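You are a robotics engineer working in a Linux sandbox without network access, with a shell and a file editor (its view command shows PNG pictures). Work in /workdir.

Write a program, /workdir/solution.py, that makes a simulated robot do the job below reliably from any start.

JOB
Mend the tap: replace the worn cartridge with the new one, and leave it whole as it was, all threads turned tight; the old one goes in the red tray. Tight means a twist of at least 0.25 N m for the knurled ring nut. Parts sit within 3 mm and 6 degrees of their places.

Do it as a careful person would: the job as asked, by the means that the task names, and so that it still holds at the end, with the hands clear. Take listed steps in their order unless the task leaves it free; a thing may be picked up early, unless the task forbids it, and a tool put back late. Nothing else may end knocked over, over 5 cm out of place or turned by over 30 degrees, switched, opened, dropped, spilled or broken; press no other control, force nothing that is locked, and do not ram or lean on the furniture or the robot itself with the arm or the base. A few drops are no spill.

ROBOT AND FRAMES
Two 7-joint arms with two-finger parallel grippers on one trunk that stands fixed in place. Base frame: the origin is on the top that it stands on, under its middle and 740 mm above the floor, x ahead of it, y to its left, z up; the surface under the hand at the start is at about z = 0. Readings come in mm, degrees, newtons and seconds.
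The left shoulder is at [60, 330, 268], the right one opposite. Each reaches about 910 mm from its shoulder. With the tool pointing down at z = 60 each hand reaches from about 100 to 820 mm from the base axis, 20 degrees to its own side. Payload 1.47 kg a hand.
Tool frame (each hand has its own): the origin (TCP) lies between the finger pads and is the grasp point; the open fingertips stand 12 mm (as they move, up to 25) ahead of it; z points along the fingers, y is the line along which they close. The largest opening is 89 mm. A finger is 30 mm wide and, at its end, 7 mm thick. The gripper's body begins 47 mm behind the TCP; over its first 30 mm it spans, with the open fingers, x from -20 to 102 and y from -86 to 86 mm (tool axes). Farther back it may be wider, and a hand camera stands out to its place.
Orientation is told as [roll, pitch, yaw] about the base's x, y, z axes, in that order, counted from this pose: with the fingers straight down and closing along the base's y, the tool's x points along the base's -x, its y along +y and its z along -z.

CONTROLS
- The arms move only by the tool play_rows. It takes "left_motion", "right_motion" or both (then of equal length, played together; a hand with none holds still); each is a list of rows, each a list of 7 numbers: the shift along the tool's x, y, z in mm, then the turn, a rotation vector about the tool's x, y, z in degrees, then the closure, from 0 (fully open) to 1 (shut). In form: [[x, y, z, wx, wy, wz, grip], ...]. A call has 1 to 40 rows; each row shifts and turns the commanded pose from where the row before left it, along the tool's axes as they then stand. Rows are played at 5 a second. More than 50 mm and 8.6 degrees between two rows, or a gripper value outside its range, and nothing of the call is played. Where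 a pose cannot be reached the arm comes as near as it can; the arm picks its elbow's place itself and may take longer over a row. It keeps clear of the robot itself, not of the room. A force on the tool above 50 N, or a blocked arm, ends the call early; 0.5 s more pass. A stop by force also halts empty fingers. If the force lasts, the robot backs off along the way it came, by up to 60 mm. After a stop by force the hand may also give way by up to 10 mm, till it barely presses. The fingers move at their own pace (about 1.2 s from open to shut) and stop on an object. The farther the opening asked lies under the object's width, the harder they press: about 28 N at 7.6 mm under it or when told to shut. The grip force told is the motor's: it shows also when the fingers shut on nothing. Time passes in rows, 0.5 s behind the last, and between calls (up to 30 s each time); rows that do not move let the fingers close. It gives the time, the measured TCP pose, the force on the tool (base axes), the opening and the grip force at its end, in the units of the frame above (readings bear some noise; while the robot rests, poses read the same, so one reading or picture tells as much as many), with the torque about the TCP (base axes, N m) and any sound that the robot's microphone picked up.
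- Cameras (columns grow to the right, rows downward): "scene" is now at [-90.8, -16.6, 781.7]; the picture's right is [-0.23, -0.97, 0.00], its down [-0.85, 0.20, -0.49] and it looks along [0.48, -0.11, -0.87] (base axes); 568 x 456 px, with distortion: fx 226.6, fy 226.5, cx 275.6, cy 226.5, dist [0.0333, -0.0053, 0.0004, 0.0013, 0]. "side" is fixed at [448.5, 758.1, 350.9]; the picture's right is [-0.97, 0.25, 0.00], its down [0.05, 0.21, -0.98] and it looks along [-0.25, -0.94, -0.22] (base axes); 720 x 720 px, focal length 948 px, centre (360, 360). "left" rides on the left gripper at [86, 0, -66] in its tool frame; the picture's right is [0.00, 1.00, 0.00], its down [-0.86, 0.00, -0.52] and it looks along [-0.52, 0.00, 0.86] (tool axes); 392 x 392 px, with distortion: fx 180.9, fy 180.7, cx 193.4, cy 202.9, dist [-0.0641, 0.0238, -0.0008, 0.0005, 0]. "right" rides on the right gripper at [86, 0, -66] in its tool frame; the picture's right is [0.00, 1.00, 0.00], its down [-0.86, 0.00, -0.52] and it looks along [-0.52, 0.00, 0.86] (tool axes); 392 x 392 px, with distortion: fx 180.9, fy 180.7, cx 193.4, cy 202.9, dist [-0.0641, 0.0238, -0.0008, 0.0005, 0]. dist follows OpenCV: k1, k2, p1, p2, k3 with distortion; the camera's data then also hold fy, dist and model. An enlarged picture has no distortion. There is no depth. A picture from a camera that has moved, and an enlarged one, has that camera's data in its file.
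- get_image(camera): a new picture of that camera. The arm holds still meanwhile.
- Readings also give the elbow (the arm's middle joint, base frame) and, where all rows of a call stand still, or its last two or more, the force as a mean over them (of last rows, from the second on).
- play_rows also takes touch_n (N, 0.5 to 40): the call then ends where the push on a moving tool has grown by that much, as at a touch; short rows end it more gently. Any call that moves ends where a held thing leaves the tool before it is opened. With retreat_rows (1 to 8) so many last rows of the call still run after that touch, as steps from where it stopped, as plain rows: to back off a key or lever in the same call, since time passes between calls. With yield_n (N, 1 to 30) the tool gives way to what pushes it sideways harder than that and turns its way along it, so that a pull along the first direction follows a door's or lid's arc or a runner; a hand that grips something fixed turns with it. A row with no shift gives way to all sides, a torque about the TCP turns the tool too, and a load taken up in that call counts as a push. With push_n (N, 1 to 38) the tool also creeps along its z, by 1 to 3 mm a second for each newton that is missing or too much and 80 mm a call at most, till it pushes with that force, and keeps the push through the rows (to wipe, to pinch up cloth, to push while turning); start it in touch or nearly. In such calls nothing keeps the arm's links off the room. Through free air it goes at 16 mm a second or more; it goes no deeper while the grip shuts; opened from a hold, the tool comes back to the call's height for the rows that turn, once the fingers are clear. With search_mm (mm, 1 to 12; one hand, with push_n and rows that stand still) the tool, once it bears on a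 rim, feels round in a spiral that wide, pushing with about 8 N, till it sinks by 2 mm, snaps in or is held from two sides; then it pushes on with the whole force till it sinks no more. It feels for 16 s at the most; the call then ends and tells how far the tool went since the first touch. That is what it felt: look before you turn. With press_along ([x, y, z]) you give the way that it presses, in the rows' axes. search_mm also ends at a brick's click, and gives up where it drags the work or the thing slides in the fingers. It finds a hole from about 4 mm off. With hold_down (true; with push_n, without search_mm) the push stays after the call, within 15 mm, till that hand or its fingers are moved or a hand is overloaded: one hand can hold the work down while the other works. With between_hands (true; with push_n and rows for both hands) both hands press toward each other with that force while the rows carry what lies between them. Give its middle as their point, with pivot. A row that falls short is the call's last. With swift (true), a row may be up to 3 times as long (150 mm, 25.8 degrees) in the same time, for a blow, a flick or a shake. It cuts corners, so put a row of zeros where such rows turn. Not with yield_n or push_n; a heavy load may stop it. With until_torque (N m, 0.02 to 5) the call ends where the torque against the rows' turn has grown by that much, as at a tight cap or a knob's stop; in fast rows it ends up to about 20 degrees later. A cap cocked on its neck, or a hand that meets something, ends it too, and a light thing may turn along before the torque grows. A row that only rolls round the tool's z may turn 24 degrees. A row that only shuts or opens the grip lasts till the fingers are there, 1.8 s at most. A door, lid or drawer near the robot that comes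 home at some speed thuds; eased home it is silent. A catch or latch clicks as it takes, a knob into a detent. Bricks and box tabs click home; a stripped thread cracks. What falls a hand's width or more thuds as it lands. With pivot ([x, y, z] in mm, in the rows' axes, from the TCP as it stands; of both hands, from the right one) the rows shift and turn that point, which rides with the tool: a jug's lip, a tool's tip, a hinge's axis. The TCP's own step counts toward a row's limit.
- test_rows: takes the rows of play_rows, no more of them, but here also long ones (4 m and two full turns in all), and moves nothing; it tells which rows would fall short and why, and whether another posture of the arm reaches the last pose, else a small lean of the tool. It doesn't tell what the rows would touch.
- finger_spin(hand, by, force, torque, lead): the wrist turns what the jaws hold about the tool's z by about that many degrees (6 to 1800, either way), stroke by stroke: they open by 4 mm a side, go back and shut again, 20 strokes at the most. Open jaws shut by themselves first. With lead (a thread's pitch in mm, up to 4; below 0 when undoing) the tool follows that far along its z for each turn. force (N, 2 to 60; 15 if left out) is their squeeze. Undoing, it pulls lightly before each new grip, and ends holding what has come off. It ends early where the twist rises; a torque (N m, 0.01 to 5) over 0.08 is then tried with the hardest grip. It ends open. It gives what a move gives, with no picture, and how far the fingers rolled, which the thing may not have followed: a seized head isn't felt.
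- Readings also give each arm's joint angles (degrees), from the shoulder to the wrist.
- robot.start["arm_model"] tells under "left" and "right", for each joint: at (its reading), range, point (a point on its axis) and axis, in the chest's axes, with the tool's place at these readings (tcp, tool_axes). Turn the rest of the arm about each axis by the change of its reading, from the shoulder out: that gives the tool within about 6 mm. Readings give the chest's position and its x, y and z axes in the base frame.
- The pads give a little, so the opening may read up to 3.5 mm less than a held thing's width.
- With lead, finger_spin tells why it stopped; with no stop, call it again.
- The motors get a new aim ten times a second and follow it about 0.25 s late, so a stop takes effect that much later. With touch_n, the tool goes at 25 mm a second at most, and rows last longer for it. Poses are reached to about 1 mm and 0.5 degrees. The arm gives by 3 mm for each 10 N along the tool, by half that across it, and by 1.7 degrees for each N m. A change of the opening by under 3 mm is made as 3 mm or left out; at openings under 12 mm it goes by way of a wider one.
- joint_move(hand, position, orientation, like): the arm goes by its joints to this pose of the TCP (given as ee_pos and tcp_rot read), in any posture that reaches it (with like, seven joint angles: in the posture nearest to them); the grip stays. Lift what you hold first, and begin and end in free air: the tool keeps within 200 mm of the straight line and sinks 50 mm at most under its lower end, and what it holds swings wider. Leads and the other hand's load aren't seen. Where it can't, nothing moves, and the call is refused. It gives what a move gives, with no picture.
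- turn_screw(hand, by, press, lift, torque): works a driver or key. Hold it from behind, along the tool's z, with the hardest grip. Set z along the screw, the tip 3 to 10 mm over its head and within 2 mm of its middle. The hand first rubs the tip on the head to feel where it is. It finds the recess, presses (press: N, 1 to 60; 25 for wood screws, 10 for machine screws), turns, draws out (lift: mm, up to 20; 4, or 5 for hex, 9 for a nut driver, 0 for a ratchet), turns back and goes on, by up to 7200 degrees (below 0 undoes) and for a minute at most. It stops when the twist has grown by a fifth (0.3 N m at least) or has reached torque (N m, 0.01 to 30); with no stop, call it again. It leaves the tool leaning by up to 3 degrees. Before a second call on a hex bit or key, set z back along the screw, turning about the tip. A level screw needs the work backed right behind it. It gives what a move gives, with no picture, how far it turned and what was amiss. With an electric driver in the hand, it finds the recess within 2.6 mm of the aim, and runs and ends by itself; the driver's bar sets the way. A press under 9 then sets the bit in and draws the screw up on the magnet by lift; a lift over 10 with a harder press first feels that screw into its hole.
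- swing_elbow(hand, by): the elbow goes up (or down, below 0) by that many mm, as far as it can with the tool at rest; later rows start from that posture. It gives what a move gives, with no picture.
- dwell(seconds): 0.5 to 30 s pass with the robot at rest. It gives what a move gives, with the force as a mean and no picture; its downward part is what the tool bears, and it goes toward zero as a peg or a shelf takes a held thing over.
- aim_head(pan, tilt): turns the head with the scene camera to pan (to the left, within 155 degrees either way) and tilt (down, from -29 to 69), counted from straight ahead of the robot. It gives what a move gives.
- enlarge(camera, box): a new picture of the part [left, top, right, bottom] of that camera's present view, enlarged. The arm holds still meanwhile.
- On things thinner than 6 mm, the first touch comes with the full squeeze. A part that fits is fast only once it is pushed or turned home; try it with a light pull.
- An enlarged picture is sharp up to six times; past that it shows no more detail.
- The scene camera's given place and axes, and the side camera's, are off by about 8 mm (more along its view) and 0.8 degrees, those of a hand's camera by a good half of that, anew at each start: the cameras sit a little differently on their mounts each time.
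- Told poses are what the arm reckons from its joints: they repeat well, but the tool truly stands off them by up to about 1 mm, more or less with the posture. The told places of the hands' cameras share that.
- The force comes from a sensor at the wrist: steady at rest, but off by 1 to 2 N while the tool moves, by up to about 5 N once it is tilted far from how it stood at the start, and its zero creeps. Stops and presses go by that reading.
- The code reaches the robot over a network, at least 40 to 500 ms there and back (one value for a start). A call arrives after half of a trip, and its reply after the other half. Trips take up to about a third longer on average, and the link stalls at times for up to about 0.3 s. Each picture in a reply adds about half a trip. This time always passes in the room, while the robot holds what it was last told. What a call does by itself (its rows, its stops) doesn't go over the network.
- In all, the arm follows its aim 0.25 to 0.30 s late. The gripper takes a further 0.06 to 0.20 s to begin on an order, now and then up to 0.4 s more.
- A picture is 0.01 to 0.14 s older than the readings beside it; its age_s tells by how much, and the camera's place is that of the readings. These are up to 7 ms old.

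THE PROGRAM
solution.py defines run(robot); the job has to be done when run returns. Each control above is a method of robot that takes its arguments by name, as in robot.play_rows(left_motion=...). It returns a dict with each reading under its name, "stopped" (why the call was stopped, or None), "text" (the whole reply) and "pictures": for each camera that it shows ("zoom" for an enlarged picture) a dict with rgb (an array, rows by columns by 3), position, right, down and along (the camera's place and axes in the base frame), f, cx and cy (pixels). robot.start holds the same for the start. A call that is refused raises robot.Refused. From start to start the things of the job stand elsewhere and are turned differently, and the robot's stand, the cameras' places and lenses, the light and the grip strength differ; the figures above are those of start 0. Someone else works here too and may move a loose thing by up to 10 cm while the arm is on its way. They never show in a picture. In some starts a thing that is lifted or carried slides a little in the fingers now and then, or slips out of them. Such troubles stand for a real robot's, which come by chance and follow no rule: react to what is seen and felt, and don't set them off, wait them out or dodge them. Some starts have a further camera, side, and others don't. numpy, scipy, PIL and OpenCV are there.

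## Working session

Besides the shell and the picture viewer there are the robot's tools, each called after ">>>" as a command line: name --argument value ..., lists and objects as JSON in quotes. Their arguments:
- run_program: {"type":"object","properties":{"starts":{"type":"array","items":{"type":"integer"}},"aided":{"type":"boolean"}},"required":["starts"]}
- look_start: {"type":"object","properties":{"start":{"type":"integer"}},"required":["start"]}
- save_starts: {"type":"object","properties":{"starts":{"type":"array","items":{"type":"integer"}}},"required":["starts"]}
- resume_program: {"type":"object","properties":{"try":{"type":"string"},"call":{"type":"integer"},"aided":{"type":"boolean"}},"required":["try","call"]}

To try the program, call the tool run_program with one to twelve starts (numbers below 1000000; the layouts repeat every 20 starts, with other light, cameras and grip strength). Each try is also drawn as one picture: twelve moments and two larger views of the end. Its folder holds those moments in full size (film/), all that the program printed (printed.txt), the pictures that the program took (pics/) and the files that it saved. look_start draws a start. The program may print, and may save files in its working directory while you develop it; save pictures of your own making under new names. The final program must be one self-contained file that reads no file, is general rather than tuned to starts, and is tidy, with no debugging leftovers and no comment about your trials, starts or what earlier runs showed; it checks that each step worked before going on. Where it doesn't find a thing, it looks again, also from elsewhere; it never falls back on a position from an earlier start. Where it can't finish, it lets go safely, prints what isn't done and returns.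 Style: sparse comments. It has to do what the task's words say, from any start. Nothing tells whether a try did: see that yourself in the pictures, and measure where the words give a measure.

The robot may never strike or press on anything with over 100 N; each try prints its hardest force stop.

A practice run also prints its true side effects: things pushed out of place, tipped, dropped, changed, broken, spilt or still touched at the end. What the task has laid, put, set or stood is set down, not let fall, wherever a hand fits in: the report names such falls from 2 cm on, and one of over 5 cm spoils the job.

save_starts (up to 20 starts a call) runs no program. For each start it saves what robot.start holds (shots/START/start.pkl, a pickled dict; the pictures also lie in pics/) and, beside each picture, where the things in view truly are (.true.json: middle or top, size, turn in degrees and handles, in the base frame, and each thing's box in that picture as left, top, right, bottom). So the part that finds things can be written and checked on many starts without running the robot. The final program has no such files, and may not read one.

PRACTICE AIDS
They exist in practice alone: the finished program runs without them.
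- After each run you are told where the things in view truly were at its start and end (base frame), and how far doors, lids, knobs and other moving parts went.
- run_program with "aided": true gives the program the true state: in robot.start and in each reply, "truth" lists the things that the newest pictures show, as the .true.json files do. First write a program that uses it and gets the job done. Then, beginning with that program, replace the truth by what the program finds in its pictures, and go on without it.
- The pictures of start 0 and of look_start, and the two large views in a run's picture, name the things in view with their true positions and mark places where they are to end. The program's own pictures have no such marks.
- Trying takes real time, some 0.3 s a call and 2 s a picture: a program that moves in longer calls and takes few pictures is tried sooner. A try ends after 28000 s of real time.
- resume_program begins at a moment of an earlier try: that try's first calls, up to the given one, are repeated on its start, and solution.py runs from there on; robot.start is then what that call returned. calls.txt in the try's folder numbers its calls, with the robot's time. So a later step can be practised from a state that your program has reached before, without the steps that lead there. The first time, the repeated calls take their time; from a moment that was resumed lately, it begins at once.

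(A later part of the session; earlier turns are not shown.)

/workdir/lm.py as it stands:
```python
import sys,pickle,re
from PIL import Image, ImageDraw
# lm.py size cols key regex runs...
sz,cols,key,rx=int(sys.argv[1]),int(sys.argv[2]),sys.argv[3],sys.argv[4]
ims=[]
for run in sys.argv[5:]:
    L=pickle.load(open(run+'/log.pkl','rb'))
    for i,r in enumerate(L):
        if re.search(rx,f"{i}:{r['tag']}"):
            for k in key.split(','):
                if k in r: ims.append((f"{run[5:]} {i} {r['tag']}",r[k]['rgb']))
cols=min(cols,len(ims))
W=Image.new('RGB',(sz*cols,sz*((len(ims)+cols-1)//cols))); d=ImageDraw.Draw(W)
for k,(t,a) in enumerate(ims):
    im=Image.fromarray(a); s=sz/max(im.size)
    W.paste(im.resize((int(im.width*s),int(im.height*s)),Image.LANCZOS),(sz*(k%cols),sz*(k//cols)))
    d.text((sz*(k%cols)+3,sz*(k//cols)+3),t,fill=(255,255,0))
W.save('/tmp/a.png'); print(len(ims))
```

View /tmp/a.png

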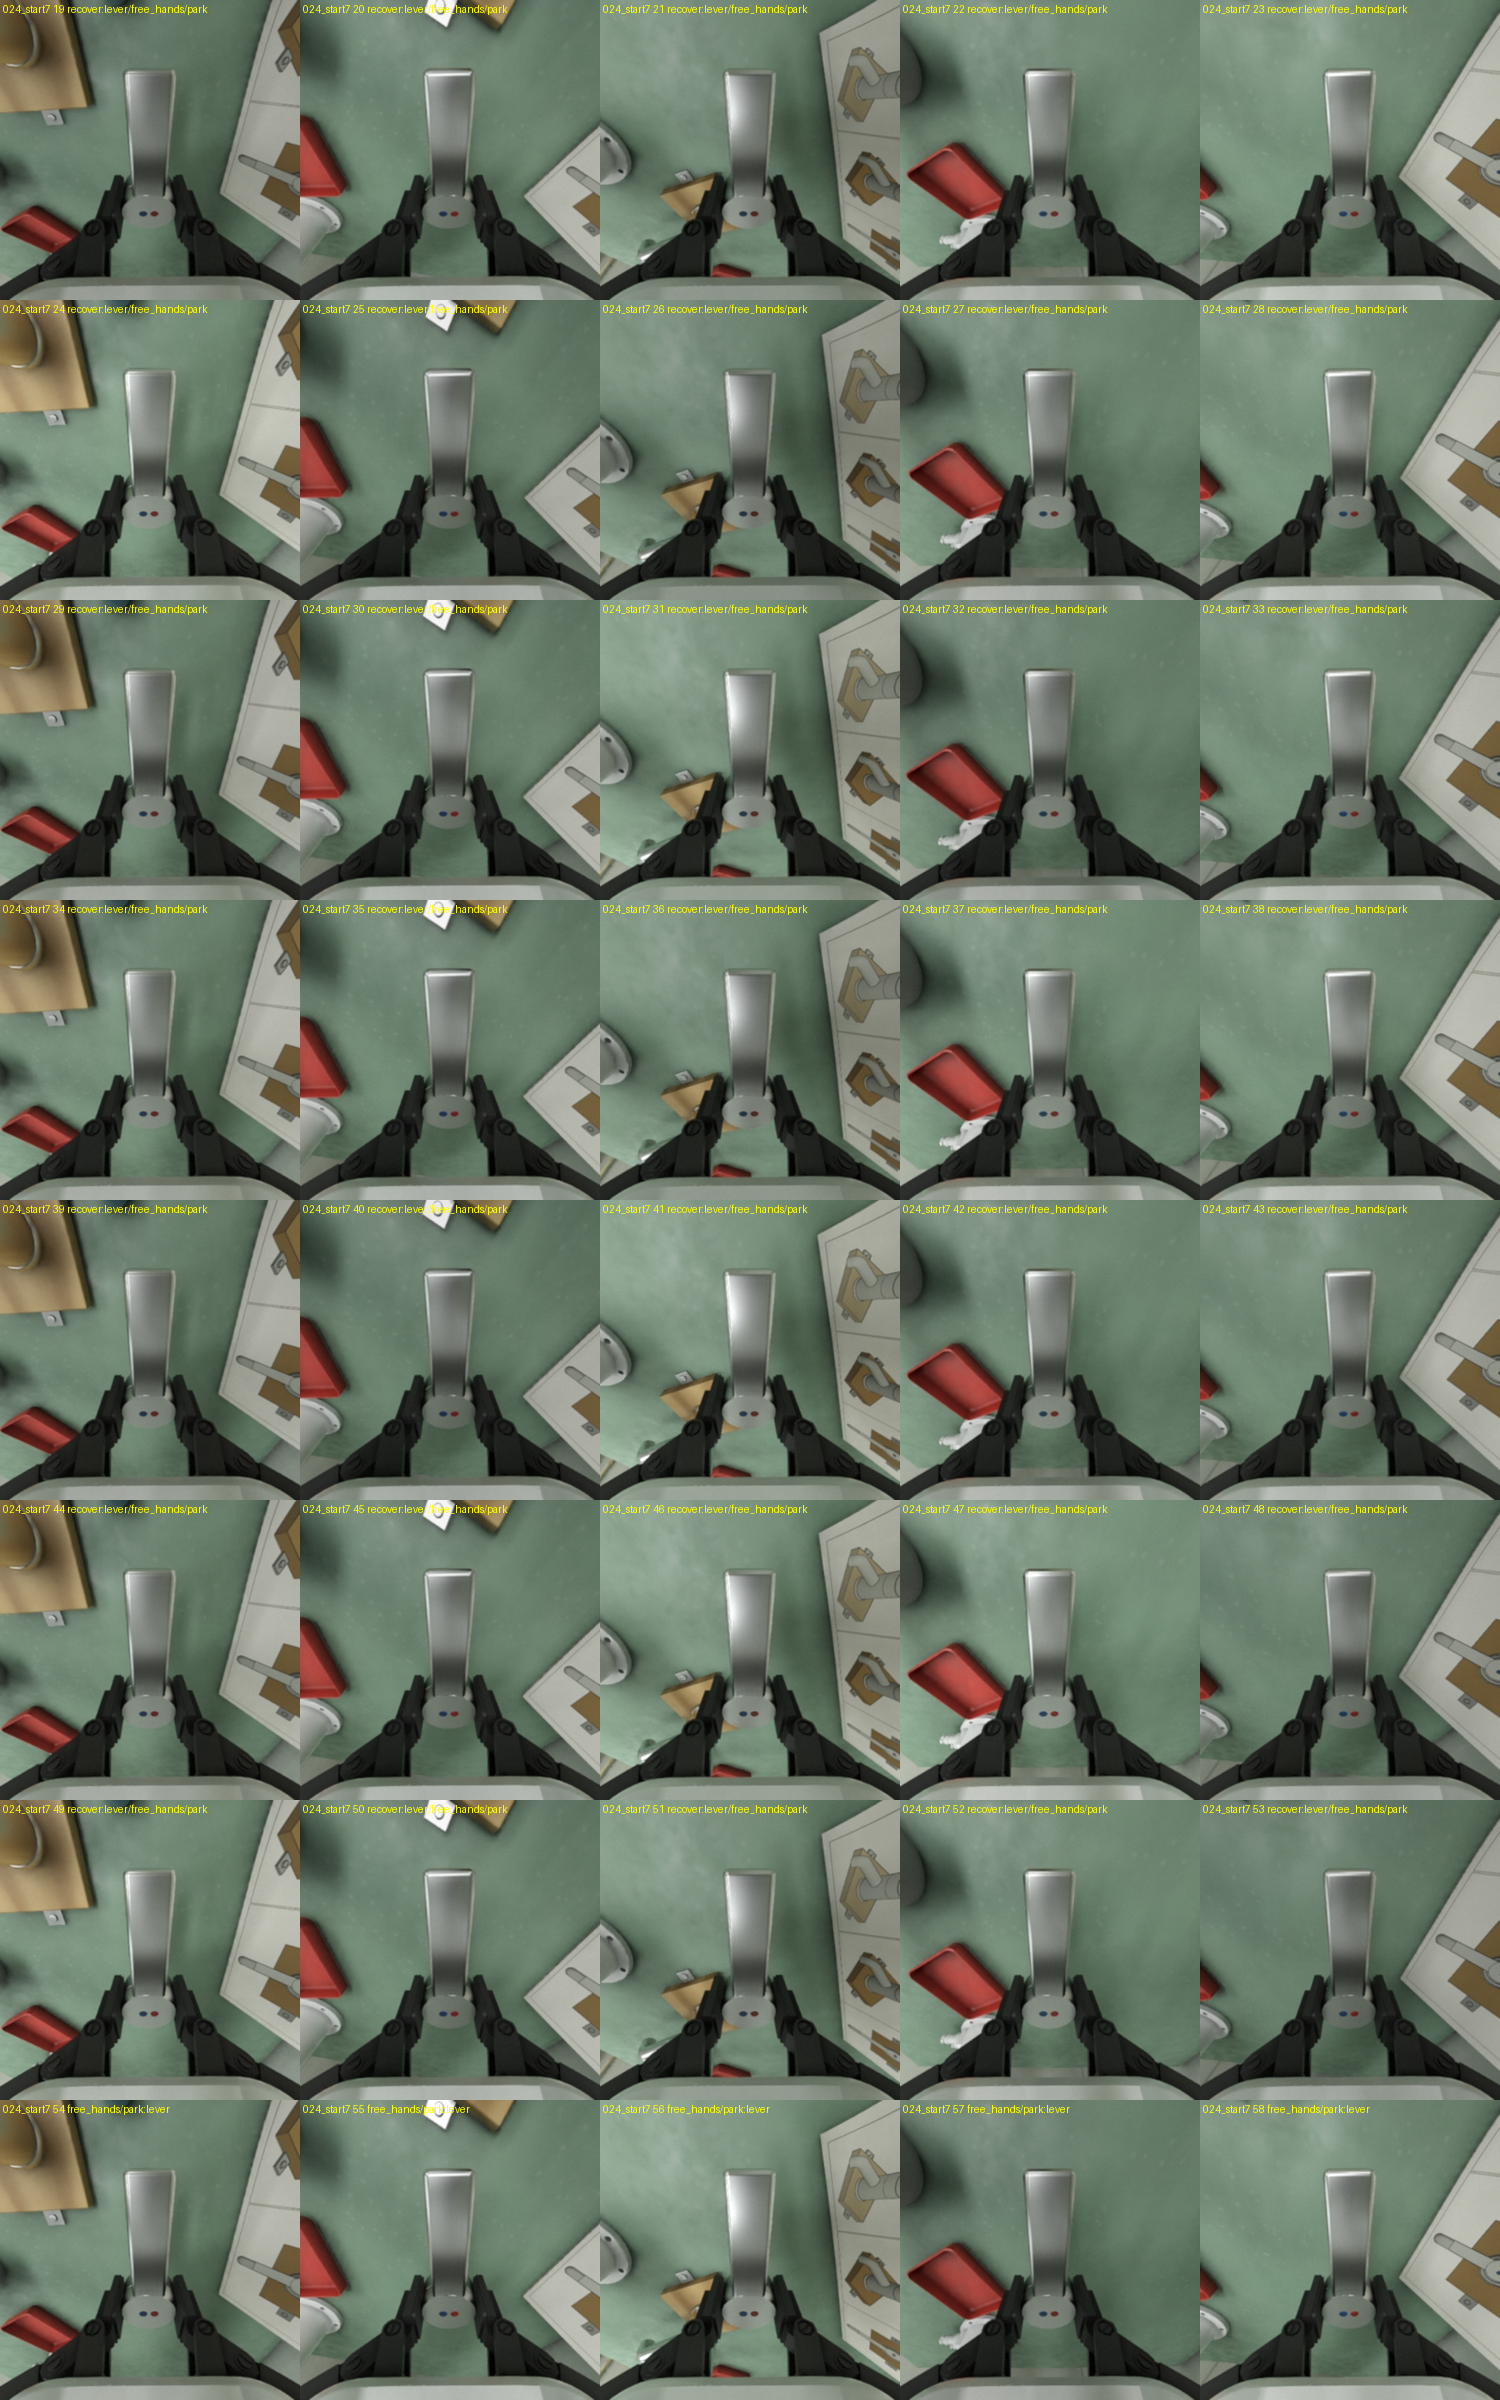

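```bash
cd /workdir; grep -n "####\|!!" runs/024_start0/log.txt | cut -c1-200; W=230 ./lg 024_start0 150 60
```

```text
69:#### DROP new cartridge transfer:new/take:new #218 t=308 at l [207.   86.8  73.6  95.1   0.   -0.1] F=[-0.5 -0.3 -0.1] w=21.2
71:!! new cartridge: the held thing left the tool
108:#### DROP ring nut transfer:ring/mount:ring/approach #308 t=422 at l [ 390.8 -100.7  107.9   67.7    0.1    0. ] F=[-0.2 -0.4  0. ] w=0.0
110:!! ring nut: the held thing left the tool
161:#### DROP dome transfer:dome/mount:dome/approach #446 t=641 at l [390.3 198.9 125.  128.4   0.1  -0.1] F=[ 0.  -0.3  0.2] w=0.0
163:!! dome: the held thing left the tool
194:!! dome: the hand has no room
201:!! Stopped: the dome was not found. Not done: snap the dome on, snap the lever on.
    snug  True T [0.28, 0.11, 0.53, 0.28, 0.61, 0.52] #430 t=621 at l [320.   49.7 131.4  93.6   0.2   0. ] F=[-0.4 -0.8  0.1] w=44.8 
    release ring nut #431 t=623 at l [320.   49.7 131.4  93.    0.1   0. ] F=[-0.2 -0.4  0.3] w=63.2 
      sight ring nut [0.56] [319.6  49.6 108. ] 179.9 err [-0.4 -0.4 -0. ] 
    check_seat ring nut #433 t=624 at l [320.2  50.5 205.5  93.    0.1   0. ] F=[-0.2 -0.9  0.2] w=63.2 
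transfer ring nut #433 t=624 at l [320.2  50.5 205.5  93.    0.1   0. ] F=[-0.2 -0.9  0.2] w=63.2 [233s]
      approach dome [391.  198.8  26.1 128.5   0.    0. ] strain -30 room 27 q [ 50.2  -8.  -29.4 151.   -6.7  36.2 -25.1] 
      sight dome [0.59] [390.9 198.9   0.1] 173.5 err [-0.1 -1.1  0.1] 
    grasp dome #442 t=635 at l [390.7 198.7  26.  128.4  -0.1   0. ] F=[ 0.  -0.4  0.3] w=52.4 
      sight dome [0.6] [391.  197.6  41.1] 173.5 err [-0.  -1.4  1.1] 
      sight dome [0.53] [390.4 198.4  40. ] 173.5 err [-0.6 -0.6 -0. ] 
    inspect dome hold [ -0.1   0.5 -25.9] 45.1 err [-0.6 -0.6 -0. ] 
#### DROP dome transfer:dome/mount:dome/approach #446 t=641 at l [390.3 198.9 125.  128.4   0.1  -0.1] F=[ 0.  -0.3  0.2] w=0.0
    approach RAISED Mishap('the held thing left the tool') #446 t=641 at l [390.3 198.9 125.  128.4   0.1  -0.1] F=[ 0.  -0.3  0.2] w=0.0 []
!! dome: the held thing left the tool
   #447 play_rows ['heard: thud, thud']
      release dome #448 t=645 at l [390.3 198.9 124.9 128.4   0.1  -0.1] F=[-0.1 -0.2  0.1] w=70.0 
      stow  right [ 470.  -418.9  329.9  -40.     0.1    0.1] q [  32.5  -15.4  -39.   112.2   -9.6   80.1 -143.8] left [390.7 198.8 205.1 128.4   0.1  -0.1] q [ 50.  -23.2 -26.2 141.3 -11.6  60.1 -20.1] right [ 470.  -418.9  329.
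    free_hands  #451 t=647 at l [390.7 198.8 205.1 128.4   0.1  -0.1] F=[-0.1 -0.6  0.1] w=70.0 
      approach dome [390.  198.6 200.  150.    0.    0. ] strain -8 room 91 q [ 45.8 -21.9 -22.4 141.7  -9.5  59.1  -0.3] 
      approach dome [332. 132. 200. 150.   0.   0.] strain 6 room 25 q [ 51.8 -24.9 -14.7 145.   -7.   59.6  12. ] 
        approach dome [318.2 129.3 200.   60.    0.    0. ] strain -82 room 41 q [ 60.7 -27.9 -21.  146.3 -11.   60.7 -72.5] 
      identify dome at [318.2 129.3   0. ] [0.21, 0.27] -> None  
      approach dome [272. 216. 200. 150.   0.   0.] strain -2 room 118 q [ 33.3 -47.8  -4.3 159.7  -3.4  68.    1.7] 
        approach dome [257.  218.6 200.  240.    0.    0. ] strain 89 room 83 q [ 21.2 -52.    7.5 161.4   6.1  70.5  83.8] 
      identify dome at [257.  218.6   0. ] [0.27, 0.37] -> None  
      approach dome [228. 236. 200. 150.   0.   0.] strain -1 room 88 q [ 35.9 -62.   -5.3 165.4  -4.9  76.6   4.7] 
        approach dome [218.4 240.  200.  240.    0.    0. ] strain 90 room 39 q [ 16.6 -66.2  10.6 166.3   9.9  79.8  79.1] 
      identify dome at [218.4 240.    0. ] [0.24, 0.33] -> None  
      approach dome [524. 280. 290. 180.   0.   0.] strain 6 room 56 q [ 20.1  -2.2 -13.4 109.2  -0.9  73.1   7.1] 
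      approach dome [336. -28. 200. 120.   0.   0.] strain -8 room 49 q [ 41.1  -1.4  11.2 123.4   0.3  58.1  -7.6] 
        approach dome [319. -31. 200. 210.   0.   0.] strain 84 room 25 q [ 39.5  -3.3  14.6 125.3   1.   57.9  83.5] 
      identify dome at [319. -31.   0.] [0.21, 0.31] -> None  
      approach dome [ 140. -140.  200.   90.    0.    0.] strain -10 room 39 q [ 52.8   3.6  28.1 118.   -2.   59.   -8.1] 
      approach dome [640. 548. 200. 210.   0.   0.] strain 9 room 30 q [ -1.8  33.  -26.   79.5  14.4  70.5   1.5] 
        approach dome [644.1 553.  200.  120.    0.    0. ] strain -81 room 52 q [-12.6  32.3 -11.5  77.8   6.5  70.2 -84.3] 
      identify dome at [644.1 553.    0. ] [0.24, 0.28] -> None  
      approach dome [644.  417.2 200.  210.    0.    0. ] strain 22 room 26 q [ 11.6  26.5 -25.1  88.9  11.7  66.9  14.3] 
      approach dome [612.  369.2 200.  210.    0.    0. ] strain 26 room 30 q [ 17.6  18.7 -24.7  99.7   8.4  63.1  20.4] 
        approach dome [618.2 347.2 290.  210.    0.    0. ] strain 28 room 34 q [ 18.2  17.1 -23.9  86.7   6.8  77.4  23.9] 
      identify dome at [718.2 174.    0. ] [0.34, 0.84, 0.12, 0.32] -> (array([  -174.8,  -9994.1, -11877. ]), 89, 177) TILTED [564.0, -631.0, -723.0] 180 yaw -135.0 z [-740.0, -707.0] 
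    search dome {'name': 'chrome dome', 'centre': [564.0, -631.0, -723.0], 'size': [51.0, 51.0, 33.0], 'yaw': -135.0, 'tilt': 180, 'foot_top_z': [-740.0, -707.0]} [86s]
        approach RAISED NoRoom('the hand has no room') #529 t=731 at l [618.6 347.  289.1 210.1   0.3  -0.1] F=[-0.2 -0.1  0.1] w=70.0 []
      stow  left [289.7 400.5 329.5 180.1   0.2  -0.1] q [ -4.6 -48.   -7.6 138.4  -5.7  89.2  -9.5] left [289.7 400.5 329.5 180.1   0.2  -0.1] q [ -4.6 -48.   -7.6 138.4  -5.7  89.2  -9.5] right [ 470.  -418.9  329.9  -40.     0.
        approach RAISED NoRoom('the hand has no room') #535 t=648 at r [ 470.  -418.9  329.9  -40.     0.1    0.1] F=[ 0.  -0.1  0.3] w=0.0 []
!! dome: the hand has no room
      stow  right [ 469.7 -420.   329.9  -40.     0.1    0.1] q [  32.4  -15.4  -39.   112.2   -9.6   80.  -143.9] left [289.7 400.5 329.5 180.1   0.2  -0.1] q [ -4.6 -48.   -7.6 138.4  -5.7  89.2  -9.5] right [ 469.7 -420.   329.
    free_hands  #540 t=743 at l [289.7 400.5 329.5 180.1   0.2  -0.1] F=[-0.1 -0.3  0.4] w=70.0 
      approach RAISED NoRoom('the hand has no room') #540 t=743 at l [289.7 400.5 329.5 180.1   0.2  -0.1] F=[-0.1 -0.3  0.4] w=70.0 []
        approach dome [320.   49.9 230.  135.    0.    0. ] strain 2 room 178 q [ 18.5 -18.9  26.1 133.8   9.2  63.5  -5.6] 
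      left_on_tap dome False [0.45] False {'name': 'chrome dome', 'centre': [564.0, -631.0, -723.0], 'size': [51.0, 51.0, 33.0], 'yaw': -135.0, 'tilt': 180, 'foot_top_z': [-740.0, -707.0]} 
    search RAISED GiveUp('the dome was not found') #544 t=756 at l [320.   50.1 230.  135.2   0.1   0. ] F=[-0.2 -0.2  0.1] w=70.0 [0.45]
!! Stopped: the dome was not found. Not done: snap the dome on, snap the lever on.
```

```bash
cd /workdir; grep -n "####\|!!" runs/024_start10/log.txt | cut -c1-200; W=200 ./lg 024_start10 19 45
```

```text
20:#### DROP lever transfer:lever/park:lever/approach #66 t=93 at l [244.4 165.5 196.3 170.4  -0.1   0.2] F=[-0.1 -0.1  0.3] w=0.0
22:!! lever: the held thing left the tool
39:!! lever: the hand has no room
85:!! Stopped: the lever was not found. Not done: take the lever off, take the dome off, unscrew the ring nut, put the worn cartridge in the tray, fit the new cartridge, tighten the ring nut, snap the
    inspect lever hold [ -0.3  -0.5 -22.7] 1.1 err [0.8 1.6 0.1] 0.9deg 
#### DROP lever transfer:lever/park:lever/approach #66 t=93 at l [244.4 165.5 196.3 170.4  -0.1   0.2] F=[-0.1 -0.1  0.3] w=0.0
    approach RAISED Mishap('the held thing left the tool') #66 t=93 at l [244.4 165.5 196.3 170.4  -0.1   0.2] F=[-0.1 -0.1  0.3] w=0.0 []
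!! lever: the held thing left the tool
      release lever #68 t=98 at l [244.4 165.5 196.3 170.4  -0.1   0.2] F=[0.1 0.2 0.1] w=60.4 
      stow  right [ 469.9 -304.   330.3  -40.2   -0.1    0.1] q [  20.5  -14.   -14.8  114.3   -3.6   79.1 -132.9] left [244.4 165.7 204.6 170.4   0.    0.2] q [ 34.8 -46.7   6.  158.4   4.9  68.1  27
    free_hands  #72 t=98 at l [244.4 165.7 204.6 170.4   0.    0.2] F=[ 0.1 -0.2  0.2] w=60.4 
        approach lever [221.1 201.3 230.  135.    0.    0. ] strain -6 room 101 q [ 43.7 -57.9  -3.4 159.1  -3.3  78.9  -2.7] 
      left_on_tap lever False [0.22] False {'name': 'mixer lever', 'centre': [277.0, -22.0, 14.0], 'size': [42.0, 109.0, 27.0], 'yaw': 74.0, 'tilt': 0, 'foot_top_z': [0.0, 27.0]} 
      approach lever [244.8 165.9 200.  120.    0.    0. ] strain -18 room 29 q [ 48.4 -46.1  -5.9 158.8  -4.9  67.4 -13.6] 
      approach lever [232. 128. 200. 120.   0.   0.] strain -10 room 42 q [ 51.5 -41.   -1.5 156.4  -1.4  64.8  -8.9] 
        approach lever [221.7 120.2 200.  210.    0.    0. ] strain 82 room 28 q [ 41.9 -41.7   9.6 156.4   6.9  65.2  76.2] 
      identify lever at [221.7 120.2   0. ] [0.3, 0.37] -> None  
      approach lever [316. 220. 200. 180.   0.   0.] strain 23 room 67 q [ 38.5 -38.7 -13.7 154.2  -9.8  64.2  32.1] 
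        approach lever [317.8 220.6 200.  270.    0.    0. ] strain 113 room 43 q [ 17.7 -37.5   5.  154.3   3.   63.3 110.2] 
      identify lever at [317.8 220.6   0. ] [0.37, 0.56, 0.3, 0.28] -> (array([288.3, 221.7,  11.4]), 81, 179) err [ 56.8 234.2   9.3] -76.3deg 
    search lever {'name': 'mixer lever', 'centre': [277.0, -22.0, 14.0], 'size': [42.0, 109.0, 27.0], 'yaw': 74.0, 'tilt': 0, 'foot_top_z': [0.0, 27.0]} [31s]
        approach RAISED NoRoom('the hand has no room') #100 t=132 at l [317.8 220.9 200.  269.8   0.4   0. ] F=[0.  0.1 0.4] w=60.4 []
      stow  left [289.7 399.4 331.2 180.   -0.1  -0.4] q [-10.2 -47.4  -3.8 138.1  -3.2  89.3 -12.7] left [289.7 399.4 331.2 180.   -0.1  -0.4] q [-10.2 -47.4  -3.8 138.1  -3.2  89.3 -12.7] right [ 46
        approach RAISED NoRoom('the hand has no room') #105 t=101 at r [ 469.9 -304.   330.3  -40.2   -0.1    0.1] F=[0.2 0.  0.2] w=0.0 []
!! lever: the hand has no room
      stow  right [ 470.1 -304.   330.3  -39.7    0.2   -0.2] q [  20.6  -13.5  -14.9  113.8   -3.5   79.6 -133.5] left [289.7 399.4 331.2 180.   -0.1  -0.4] q [-10.2 -47.4  -3.8 138.1  -3.2  89.3 -12
    free_hands  #109 t=145 at l [289.7 399.4 331.2 180.   -0.1  -0.4] F=[0.1 0.1 0.4] w=60.4 
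      approach lever [288.3 221.7 200.  240.    0.    0. ] strain 85 room 27 q [ 17.6 -44.8   7.  158.1   5.   66.5  80.5] 
        approach lever [313.9 220.  200.   30.    0.    0. ] strain -127 room 62 q [  36.3  -38.9  -11.5  154.6   -8.2   64.1 -119.2] 
      identify lever at [313.9 220.    0. ] [0.39, 0.44] -> None  
      approach lever [316. 180. 200. 150.   0.   0.] strain 0 room 64 q [ 13.3 -34.3  15.8 151.3   9.7  62.6  -8.4] 
      approach lever [236. 280. 200. 150.   0.   0.] strain -14 room 26 q [ 10.2 -65.2   5.1 166.4   4.3  78.7 -18.6] 
        approach lever [220.9 280.6 200.  240.    0.    0. ] strain 77 room 29 q [  3.4 -71.   10.7 167.6  10.   83.2  65.7] 
      identify lever at [220.9 280.6   0. ] [0.26, 0.35] -> None  
      approach lever [232. 124. 200. 120.   0.   0.] strain -10 room 45 q [ 44.2 -40.    5.6 155.6   3.6  64.6 -13.1] 
        approach lever [220.  120.5 200.  210.    0.    0. ] strain 83 room 28 q [ 31.5 -43.5  18.9 156.2  14.   66.4  69.6] 
      identify lever at [220.  120.5   0. ] [0.3, 0.38] -> None  
      approach lever [188.  40. 200. 120.   0.   0.] strain 6 room 92 q [ 53.3 -28.9  11.9 148.3   6.4  60.4   0.4] 
        approach lever [191.7  23.2 200.   30.    0.    0. ] strain -83 room 77 q [ 70.1 -24.6  -3.  145.6  -1.7  59.2 -81.9] 
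      identify lever at [191.7  23.2   4. ] [0.34, 0.51] -> None  
      approach lever [188.  -4. 200. 120.   0.   0.] strain 9 room 92 q [ 56.7 -19.8  11.5 141.3   4.4  58.5   5. ] 
        approach lever [190.8 -20.9 200.   30.    0.    0. ] strain -80 room 82 q [ 67.6 -16.1   1.9 138.4   0.3  57.9 -80.9] 
      identify lever at [190.8 -20.9   4. ] [0.36, 0.55] -> None  
      approach lever [108.  40. 200. 150.   0.   0.] strain 51 room 25 q [ 64.6 -34.8  14.6 151.9   9.   62.4  42.3] 
        approach lever [271.6 125.6 200.  120.    0.    0. ] strain -16 room 66 q [ 57.8 -34.7 -12.5 152.   -8.4  62.1  -8.6] 
      identify lever at [98.4 25.6  0. ] [0.4, 0.51] -> None  
      approach lever [196. -56. 200. 120.   0.   0.] strain 11 room 104 q [ 67.1  -9.1   3.3 131.7   0.8  58.   10. ] 
        approach lever [190. -60. 200.  30.   0.   0.] strain -78 room 101 q [ 71.9  -8.9  -0.2 131.4  -0.2  57.9 -78.3] 
      identify lever at [190. -60.   4.] [0.34, 0.54] -> None  
```

```bash
cd /workdir; W=170 ./lg 024_start10 64 45 | grep -v "  approach"; W=170 ./lg 024_start10 64 45 | grep "^      approach" | cut -c1-60; python3 lm.py 300 6 pic 'search$' runs/024_start10
```

```text
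      identify lever at [ 93.6 -19.4   0. ] [0.44, 0.49] -> None  
      identify lever at [ 84.5 -61.3   0. ] [0.43, 0.47] -> None  
      identify lever at [118.6 -84.5   0. ] [0.39, 0.45] -> None  
      identify lever at [655.2 203.9   0. ] [0.17, 0.35] -> None  
      identify lever at [646.5 -16.2   0. ] [0.25, 0.44] -> None  
      left_on_tap lever False [0.3] False {'name': 'mixer lever', 'centre': [277.0, -22.0, 14.0], 'size': [42.0, 109.0, 27.0], 'yaw': 74.0, 'tilt': 0, 'foot_top_z': [0.0,
    search RAISED GiveUp('the lever was not found') #248 t=374 at l [221.4 201.6 229.3 135.1   0.2  -0.1] F=[ 0.9 -0.3  0.9] w=60.4 [0.3]
!! Stopped: the lever was not found. Not done: take the lever off, take the dome off, unscrew the ring nut, put the worn cartridge in the tray, fit the new cartridge, tig
      approach lever [100.  -4. 200. 180.   0.   0.] strain 
      approach lever [440. 460. 200. 330.   0.   0.] strain 
      approach lever [ 84. -44. 200. 150.   0.   0.] strain 
      approach lever [120. -80. 200.  90.   0.   0.] strain 
      approach lever [468. -24. 200.  60.   0.   0.] strain 
      approach lever [482.8 296.  290.  240.    0.    0. ] s
      approach lever [544.  501.2 290.  210.    0.    0. ] s
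      approach lever [448. -20. 200.  90.   0.   0.] strain 
19
```

View /tmp/a.png

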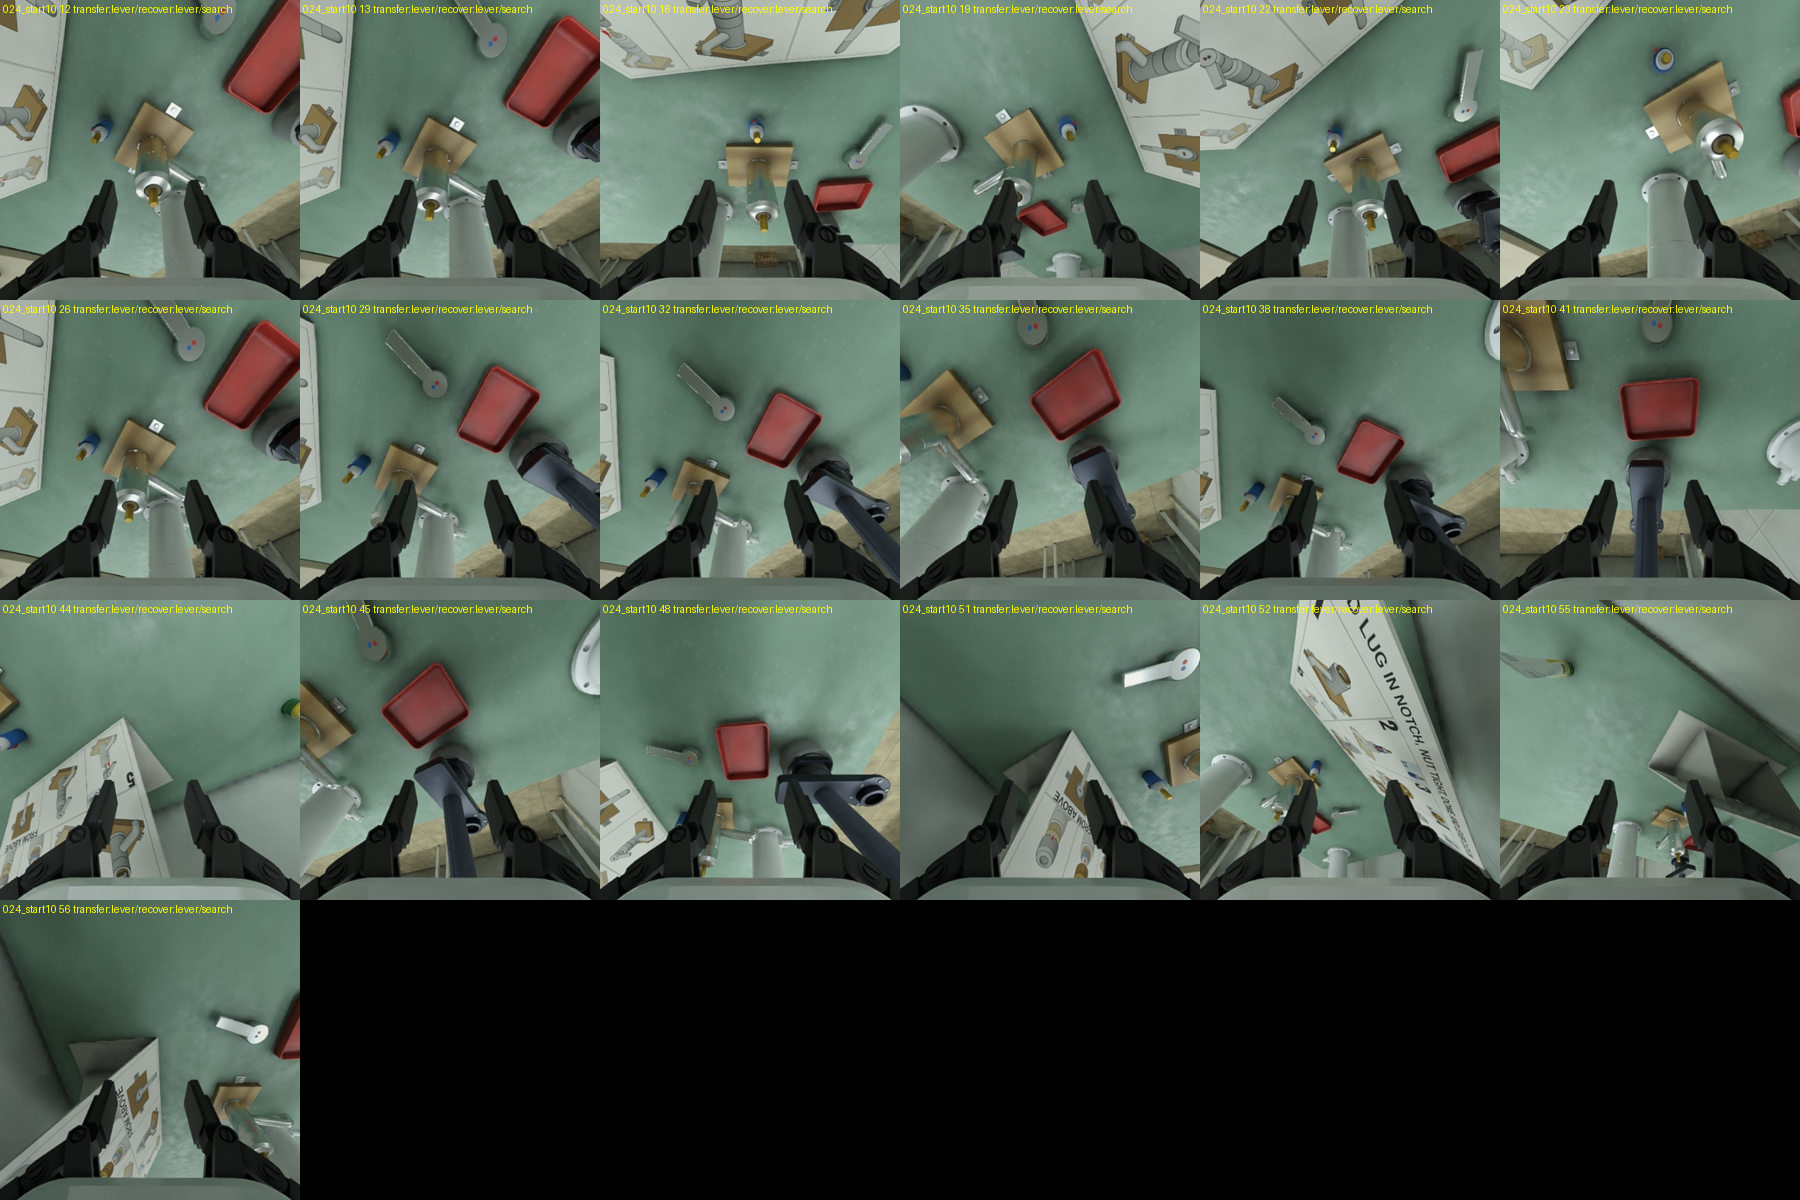

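```bash
cd /workdir; grep -n "####\|!!" runs/024_start1/log.txt | cut -c1-150; W=190 ./lg 024_start1 160 70 | grep -v "  approach\|stow"; echo; grep -n "####\|!!" runs/024_start2/log.txt | cut -c1-150;  W=190 ./lg 024_start2 55 32 | grep -v "stow"; head -12 runs/024_start2/log.txt | grep lay_out | cut -c1-220
```

```text
31:#### DROP dome transfer:dome/park:dome/approach #98 t=147 at l [290.9   0.7 117.9 155.    0.3  -0.1] F=[0.2 0.2 0. ] w=0.0
33:!! dome: the held thing left the tool
92:#### DROP new cartridge transfer:new/mount:new #262 t=444 at l [220.1 149.8 180.7 284.6   0.4   0. ] F=[ 0.3 -0.3 -0.1] w=21.1
94:!! new cartridge: the held thing left the tool
154:#### DROP dome transfer:dome/mount:dome/approach #437 t=757 at l [267.3  -0.5  80.  166.9  -0.1  -0.2] F=[-0.3  0.1 -0.4] w=0.0
156:!! dome: the held thing left the tool
190:#### DROP lever transfer:lever/mount:lever/approach #511 t=876 at l [190.2 -51.3 139.1 107.6   0.   -0.2] F=[ 0.1  0.4 -0.3] w=0.0
192:!! lever: the held thing left the tool
216:!! Stopped: the lever was not found. Not done: snap the lever on.
      identify dome at [273.8  10.4   0. ] [0.74, 0.75, 0.45, 0.29] -> (array([282.1,   9. ,  16.4]), 0, 0) err [ 0.1 -1.   0. ] 
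    search dome {'name': 'chrome dome', 'centre': [282.0, 10.0, 17.0], 'size': [51.0, 51.0, 33.0], 'yaw': -60.0, 'tilt': 0, 'foot_top_z': [0.0, 33.0]} 
  recover dome #451 t=776 at l [273.3  11.4 200.6 210.1   0.    0.1] F=[-0.3  0.3 -0.2] w=70.6 [19s]
      sight dome [0.66] [281.5   8.6   0. ] -6.1 err [-0.5 -1.4  0. ] 
    grasp dome #463 t=799 at l [282.2   8.5  26.7 129.    0.3  -0.3] F=[-0.1  0.3  0. ] w=51.9 [17s]
      sight dome [0.67] [281.2   8.7  40.8] -6.1 err [ 0.2 -1.3  0.8] 
      sight dome [0.65] [280.8   9.2  40.1] -6.1 err [-0.2 -0.8  0.1] 
    inspect dome hold [  0.6   0.3 -26.7] -135.1 err [-0.2 -0.8  0.1] 
      sight dome [0.57] [218.9 148.8 174.2] 0.1 err [-0.1 -1.2  1.2] 
      sight dome [0.54] [218.4 149.3 173.4] 0.1 err [-0.6 -0.7  0.4] 
    inspect dome hold [  0.9   0.2 -26.7] -135.1 err [-0.6 -0.7  0.4] 
    bear  to 131.8 dF [-4.1  5.9 18.5] #478 t=824 at l [221.  148.5 133.  134.6   0.4   0.1] F=[-4.4  6.1 17.8] w=51.9 
    release dome #480 t=828 at l [220.7 148.5 133.1 134.5   0.2  -0.1] F=[-0.3  0.4 -0.3] w=69.8 
   #493 play_rows ['heard: snap']
      bear  to 158.9 dF [-4.5  7.1 28.9] #493 t=849 at l [221.4 150.  162.8 134.5   0.3   0.6] F=[-4.7  7.5 28.5] w=24.2 
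   #494 play_rows ['stopped in row 3 (left hand): the held thing left the tool; the commanded pose is now the measured one']
    press dome #496 t=853 at l [221.7 150.1 172.6 134.5   0.4   0.8] F=[-0.4  0.4 -0.1] w=70.6 [23s]
      sight dome [0.52] [220.1 149.2 105. ] 179.6 err [ 0.1 -0.8  0. ] 
    check_seat dome #498 t=855 at l [221.6 150.3 205.8 134.5   0.4   0.8] F=[-0.1  0.5 -0.3] w=70.6 
transfer dome #498 t=855 at l [221.6 150.3 205.8 134.5   0.4   0.8] F=[-0.1  0.5 -0.3] w=70.6 [113s]
      sight lever [0.62] [190.3 -51.3   0.1] 107.7 err [-0.6 -0.6  0.1] -1.3deg 
    grasp lever #507 t=869 at l [190.7 -51.1  24.3 107.5   0.1   0. ] F=[0.  1.4 2.5] w=41.7 
      sight lever [0.67] [190.  -51.4  40.7] 108.3 err [-0.9 -0.7  0.7] -0.7deg 
      sight lever [0.66] [190.1 -51.6  40.9] 108.3 err [-0.8 -0.9  0.9] -0.7deg 
    inspect lever hold [ -0.2   0.1 -24.2] 0.7 err [-0.8 -0.9  0.9] -0.7deg 
#### DROP lever transfer:lever/mount:lever/approach #511 t=876 at l [190.2 -51.3 139.1 107.6   0.   -0.2] F=[ 0.1  0.4 -0.3] w=0.0
!! lever: the held thing left the tool
      release lever #513 t=880 at l [190.2 -51.3 139.1 107.6   0.   -0.2] F=[-0.2  0.5 -0.3] w=61.2 
    free_hands  #516 t=882 at l [190.3 -50.9 205.1 107.6   0.   -0.2] F=[-0.2  0.5 -0.1] w=61.2 
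      identify lever at [224.6 -97.9   0. ] [0.34, 0.34] -> None  
      identify lever at [220.  70.   0.] [0.29, 0.37] -> None  
      identify lever at [567.7 101.6   0. ] [0.19, 0.33] -> None  
      identify lever at [ 606.2 -184.1    0. ] [0.12, 0.18] -> None  
      left_on_tap lever False [0.23] False {'name': 'mixer lever', 'centre': [198.0, -118.0, 18.0], 'size': [42.0, 109.0, 27.0], 'yaw': -44.0, 'tilt': 64, 'foot_top_z': [-17.0, 53.0]} 
    search RAISED GiveUp('the lever was not found') #582 t=977 at l [220.4 148.5 229.9 134.9  -0.1   0.2] F=[ 0.   0.5 -0.2] w=61.2 [0.23]
!! Stopped: the lever was not found. Not done: snap the lever on.

57:#### DROP worn cartridge transfer:worn/scrap:worn/approach #200 t=303 at l [171.9  50.7 195.8 146.7   0.1  -0.3] F=[0.  0.1 0.1] w=0.0
59:!! worn cartridge: the held thing left the tool
74:!! worn cartridge: the hand has no room
84:!! worn cartridge: the hand has no room
94:!! worn cartridge: the hand has no room
104:!! worn cartridge: the hand has no room
114:!! worn cartridge: the hand has no room
124:!! worn cartridge: the hand has no room
134:!! worn cartridge: the hand has no room
136:!! Stopped: the worn cartridge could not be handled. Not done: put the worn cartridge in the tray, fit the new cartridge, tighten the ring nut, sn
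      sight worn cartridge [0.53] [169.9 200.4 131. ] 180.0 err [ 0.4  0.4 -0. ] 
    inspect worn cartridge hold [ -0.1  -0.5 -66.3] 44.8 err [ 0.4  0.4 -0. ] 
#### DROP worn cartridge transfer:worn/scrap:worn/approach #200 t=303 at l [171.9  50.7 195.8 146.7   0.1  -0.3] F=[0.  0.1 0.1] w=0.0
    approach RAISED Mishap('the held thing left the tool') #200 t=303 at l [171.9  50.7 195.8 146.7   0.1  -0.3] F=[0.  0.1 0.1] w=0.0 []
!! worn cartridge: the held thing left the tool
      release worn cartridge #202 t=307 at l [171.9  50.7 195.8 146.7   0.1  -0.3] F=[0.2 0.3 0. ] w=40.3 
    free_hands  #206 t=308 at l [171.6  51.1 205.3 146.7   0.1  -0.2] F=[ 0.1  0.2 -0.1] w=40.3 
      approach worn cartridge [172.3  51.3 200.  120.    0.    0. ] strain 8 room 89 q [ 43.4 -35.1  22.3 150.8  14.4  63.1  -4.5] 
      approach worn cartridge [164. 116. 200. 120.   0.   0.] strain 4 room 67 q [ 54.6 -49.    8.2 160.1   6.9  68.9  -2.2] 
        approach worn cartridge [169.7 120.2 200.   30.    0.    0. ] strain -88 room 62 q [ 76.1 -49.9 -12.1 160.1  -9.8  69.5 -78. ] 
      identify worn cartridge at [169.7 120.2   0. ] [0.18, 0.23] -> None  
      approach worn cartridge [132. -12. 200.  90.   0.   0.] strain -12 room 55 q [ 68.9 -21.7   8.5 143.    3.7  58.6 -15.1] 
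        approach worn cartridge [121.3 -27.3 200.  180.    0.    0. ] strain 80 room 56 q [ 55.4 -20.4  23.2 140.5   9.3  58.8  72.7] 
      identify worn cartridge at [121.3 -27.3   0. ] [0.49, 0.51, 0.44, 0.39, 0.38] -> (array([117.2, -39.8,  14.9]), 90, 65) TILTED [115.0, -39.0, 15.0] 90 yaw -26.0 z [-3.0, 33.0] 
    search worn cartridge {'name': 'worn cartridge', 'centre': [115.0, -39.0, 15.0], 'size': [30.0, 33.0, 78.0], 'yaw': -26.0, 'tilt': 90, 'foot_top_z': [-3.0, 33.0]} [24s]
        approach RAISED NoRoom('the hand has no room') #230 t=332 at l [121.7 -27.9 200.1 180.3   0.   -0.1] F=[-0.1  0.1 -0.1] w=40.3 []
        approach RAISED NoRoom('the hand has no room') #235 t=310 at r [ 468.8 -304.7  329.9  -40.1    0.1    0.2] F=[-0.4  0.2  0.4] w=0.0 []
!! worn cartridge: the hand has no room
    free_hands  #240 t=344 at l [289.2 399.4 330.3 180.3  -0.1   0. ] F=[ 0.2 -0.3  0.1] w=40.3 
      approach worn cartridge [117.2 -39.8 200.   90.    0.    0. ] strain -9 room 40 q [ 55.5 -17.9  24.1 138.4   8.3  58.5 -15.7] 
        approach worn cartridge [113.4 -40.9 200.  180.    0.    0. ] strain 82 room 48 q [ 43.1 -20.2  36.  138.1  13.8  59.3  70.3] 
      identify worn cartridge at [113.4 -40.9   0. ] [0.52, 0.52, 0.43, 0.37, 0.36] -> (array([117.1, -39.4,  14.9]), 90, 64) TILTED [115.0, -39.0, 15.0] 90 yaw -26.0 z [-3.0, 33.0] 
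    search worn cartridge {'name': 'worn cartridge', 'centre': [115.0, -39.0, 15.0], 'size': [30.0, 33.0, 78.0], 'yaw': -26.0, 'tilt': 90, 'foot_top_z': [-3.0, 33.0]} 
        approach RAISED NoRoom('the hand has no room') #250 t=361 at l [114.3 -41.3 200.1 180.1  -0.2  -0.1] F=[0.2 0.  0.1] w=40.3 []
        approach RAISED NoRoom('the hand has no room') #255 t=350 at r [ 470.1 -304.4  329.7  -40.1    0.1    0.2] F=[-0.5 -0.3  0.1] w=40.8 []
!! worn cartridge: the hand has no room
    free_hands  #259 t=374 at l [289.5 400.1 330.2 180.1  -0.2   0. ] F=[ 0.3  0.1 -0.1] w=40.3 
  lay_out  views 3 tap (array([174., 186.,   0.]), 174) [  4. -14.] tray [ 176.7 -156.7    0. ] [ 3.7 -1.7] leaflet [314.  233.5   0. ] new [206. -12.   0.] [4. 2.] 
  lay_out  views 3 tap (array([170. , 200.2,   0. ]), 180) [0.  0.2] tray [ 174. -158.    0.] [ 1. -3.] leaflet [308.  233.5   0. ] new [196.  -8.   0.] [-6.  6.] 
```

```bash
cd /workdir; python3 lm.py 330 5 pic 'lever/recover:lever/search$|recover:lever/search/identify' runs/024_start1;  W=190 ./lg 024_start1 175 70 | grep "approach" | cut -c1-80
```

```text
17
      approach lever [190.4 -51.3  23.1 107.5   0.    0. ] strain -1 room 44 q [
#### DROP lever transfer:lever/mount:lever/approach #511 t=876 at l [190.2 -51.3
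    approach RAISED Mishap('the held thing left the tool') #511 t=876 at l [190.
      approach lever [190.2 -51.6 200.  120.    0.    0. ] strain 11 room 99 q [
      approach lever [224. -80. 200. 120.   0.   0.] strain 8 room 133 q [ 49.8 
        approach lever [224.6 -97.9 200.   30.    0.    0. ] strain -81 room 107
      approach lever [220.  64. 200. 120.   0.   0.] strain -1 room 47 q [ 43.3 
        approach lever [220.  70. 200. 210.   0.   0.] strain 88 room 27 q [ 30.
      approach lever [176. 188. 290. 210.   0.   0.] strain 81 room 44 q [ 43.2 
      approach lever [ 244. -264.  200.  120.    0.    0.] strain 13 room 56 q [
      approach lever [480.  -98.8 200.  150.    0.    0. ] strain 16 room 88 q [
      approach lever [456.  -73.2 200.  150.    0.    0. ] strain 16 room 89 q [
        approach lever [567.7 101.6 290.   90.    0.    0. ] strain -66 room 29 
      approach lever [ 304. -188.  200.  180.    0.    0.] strain 65 room 95 q [
      approach lever [484.   -6.8 200.  210.    0.    0. ] strain 68 room 30 q [
        approach lever [433.  -84.1 200.   60.    0.    0. ] strain -72 room 130
        approach lever [220.  149.5 230.  135.    0.    0. ] strain 3 room 124 q
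```

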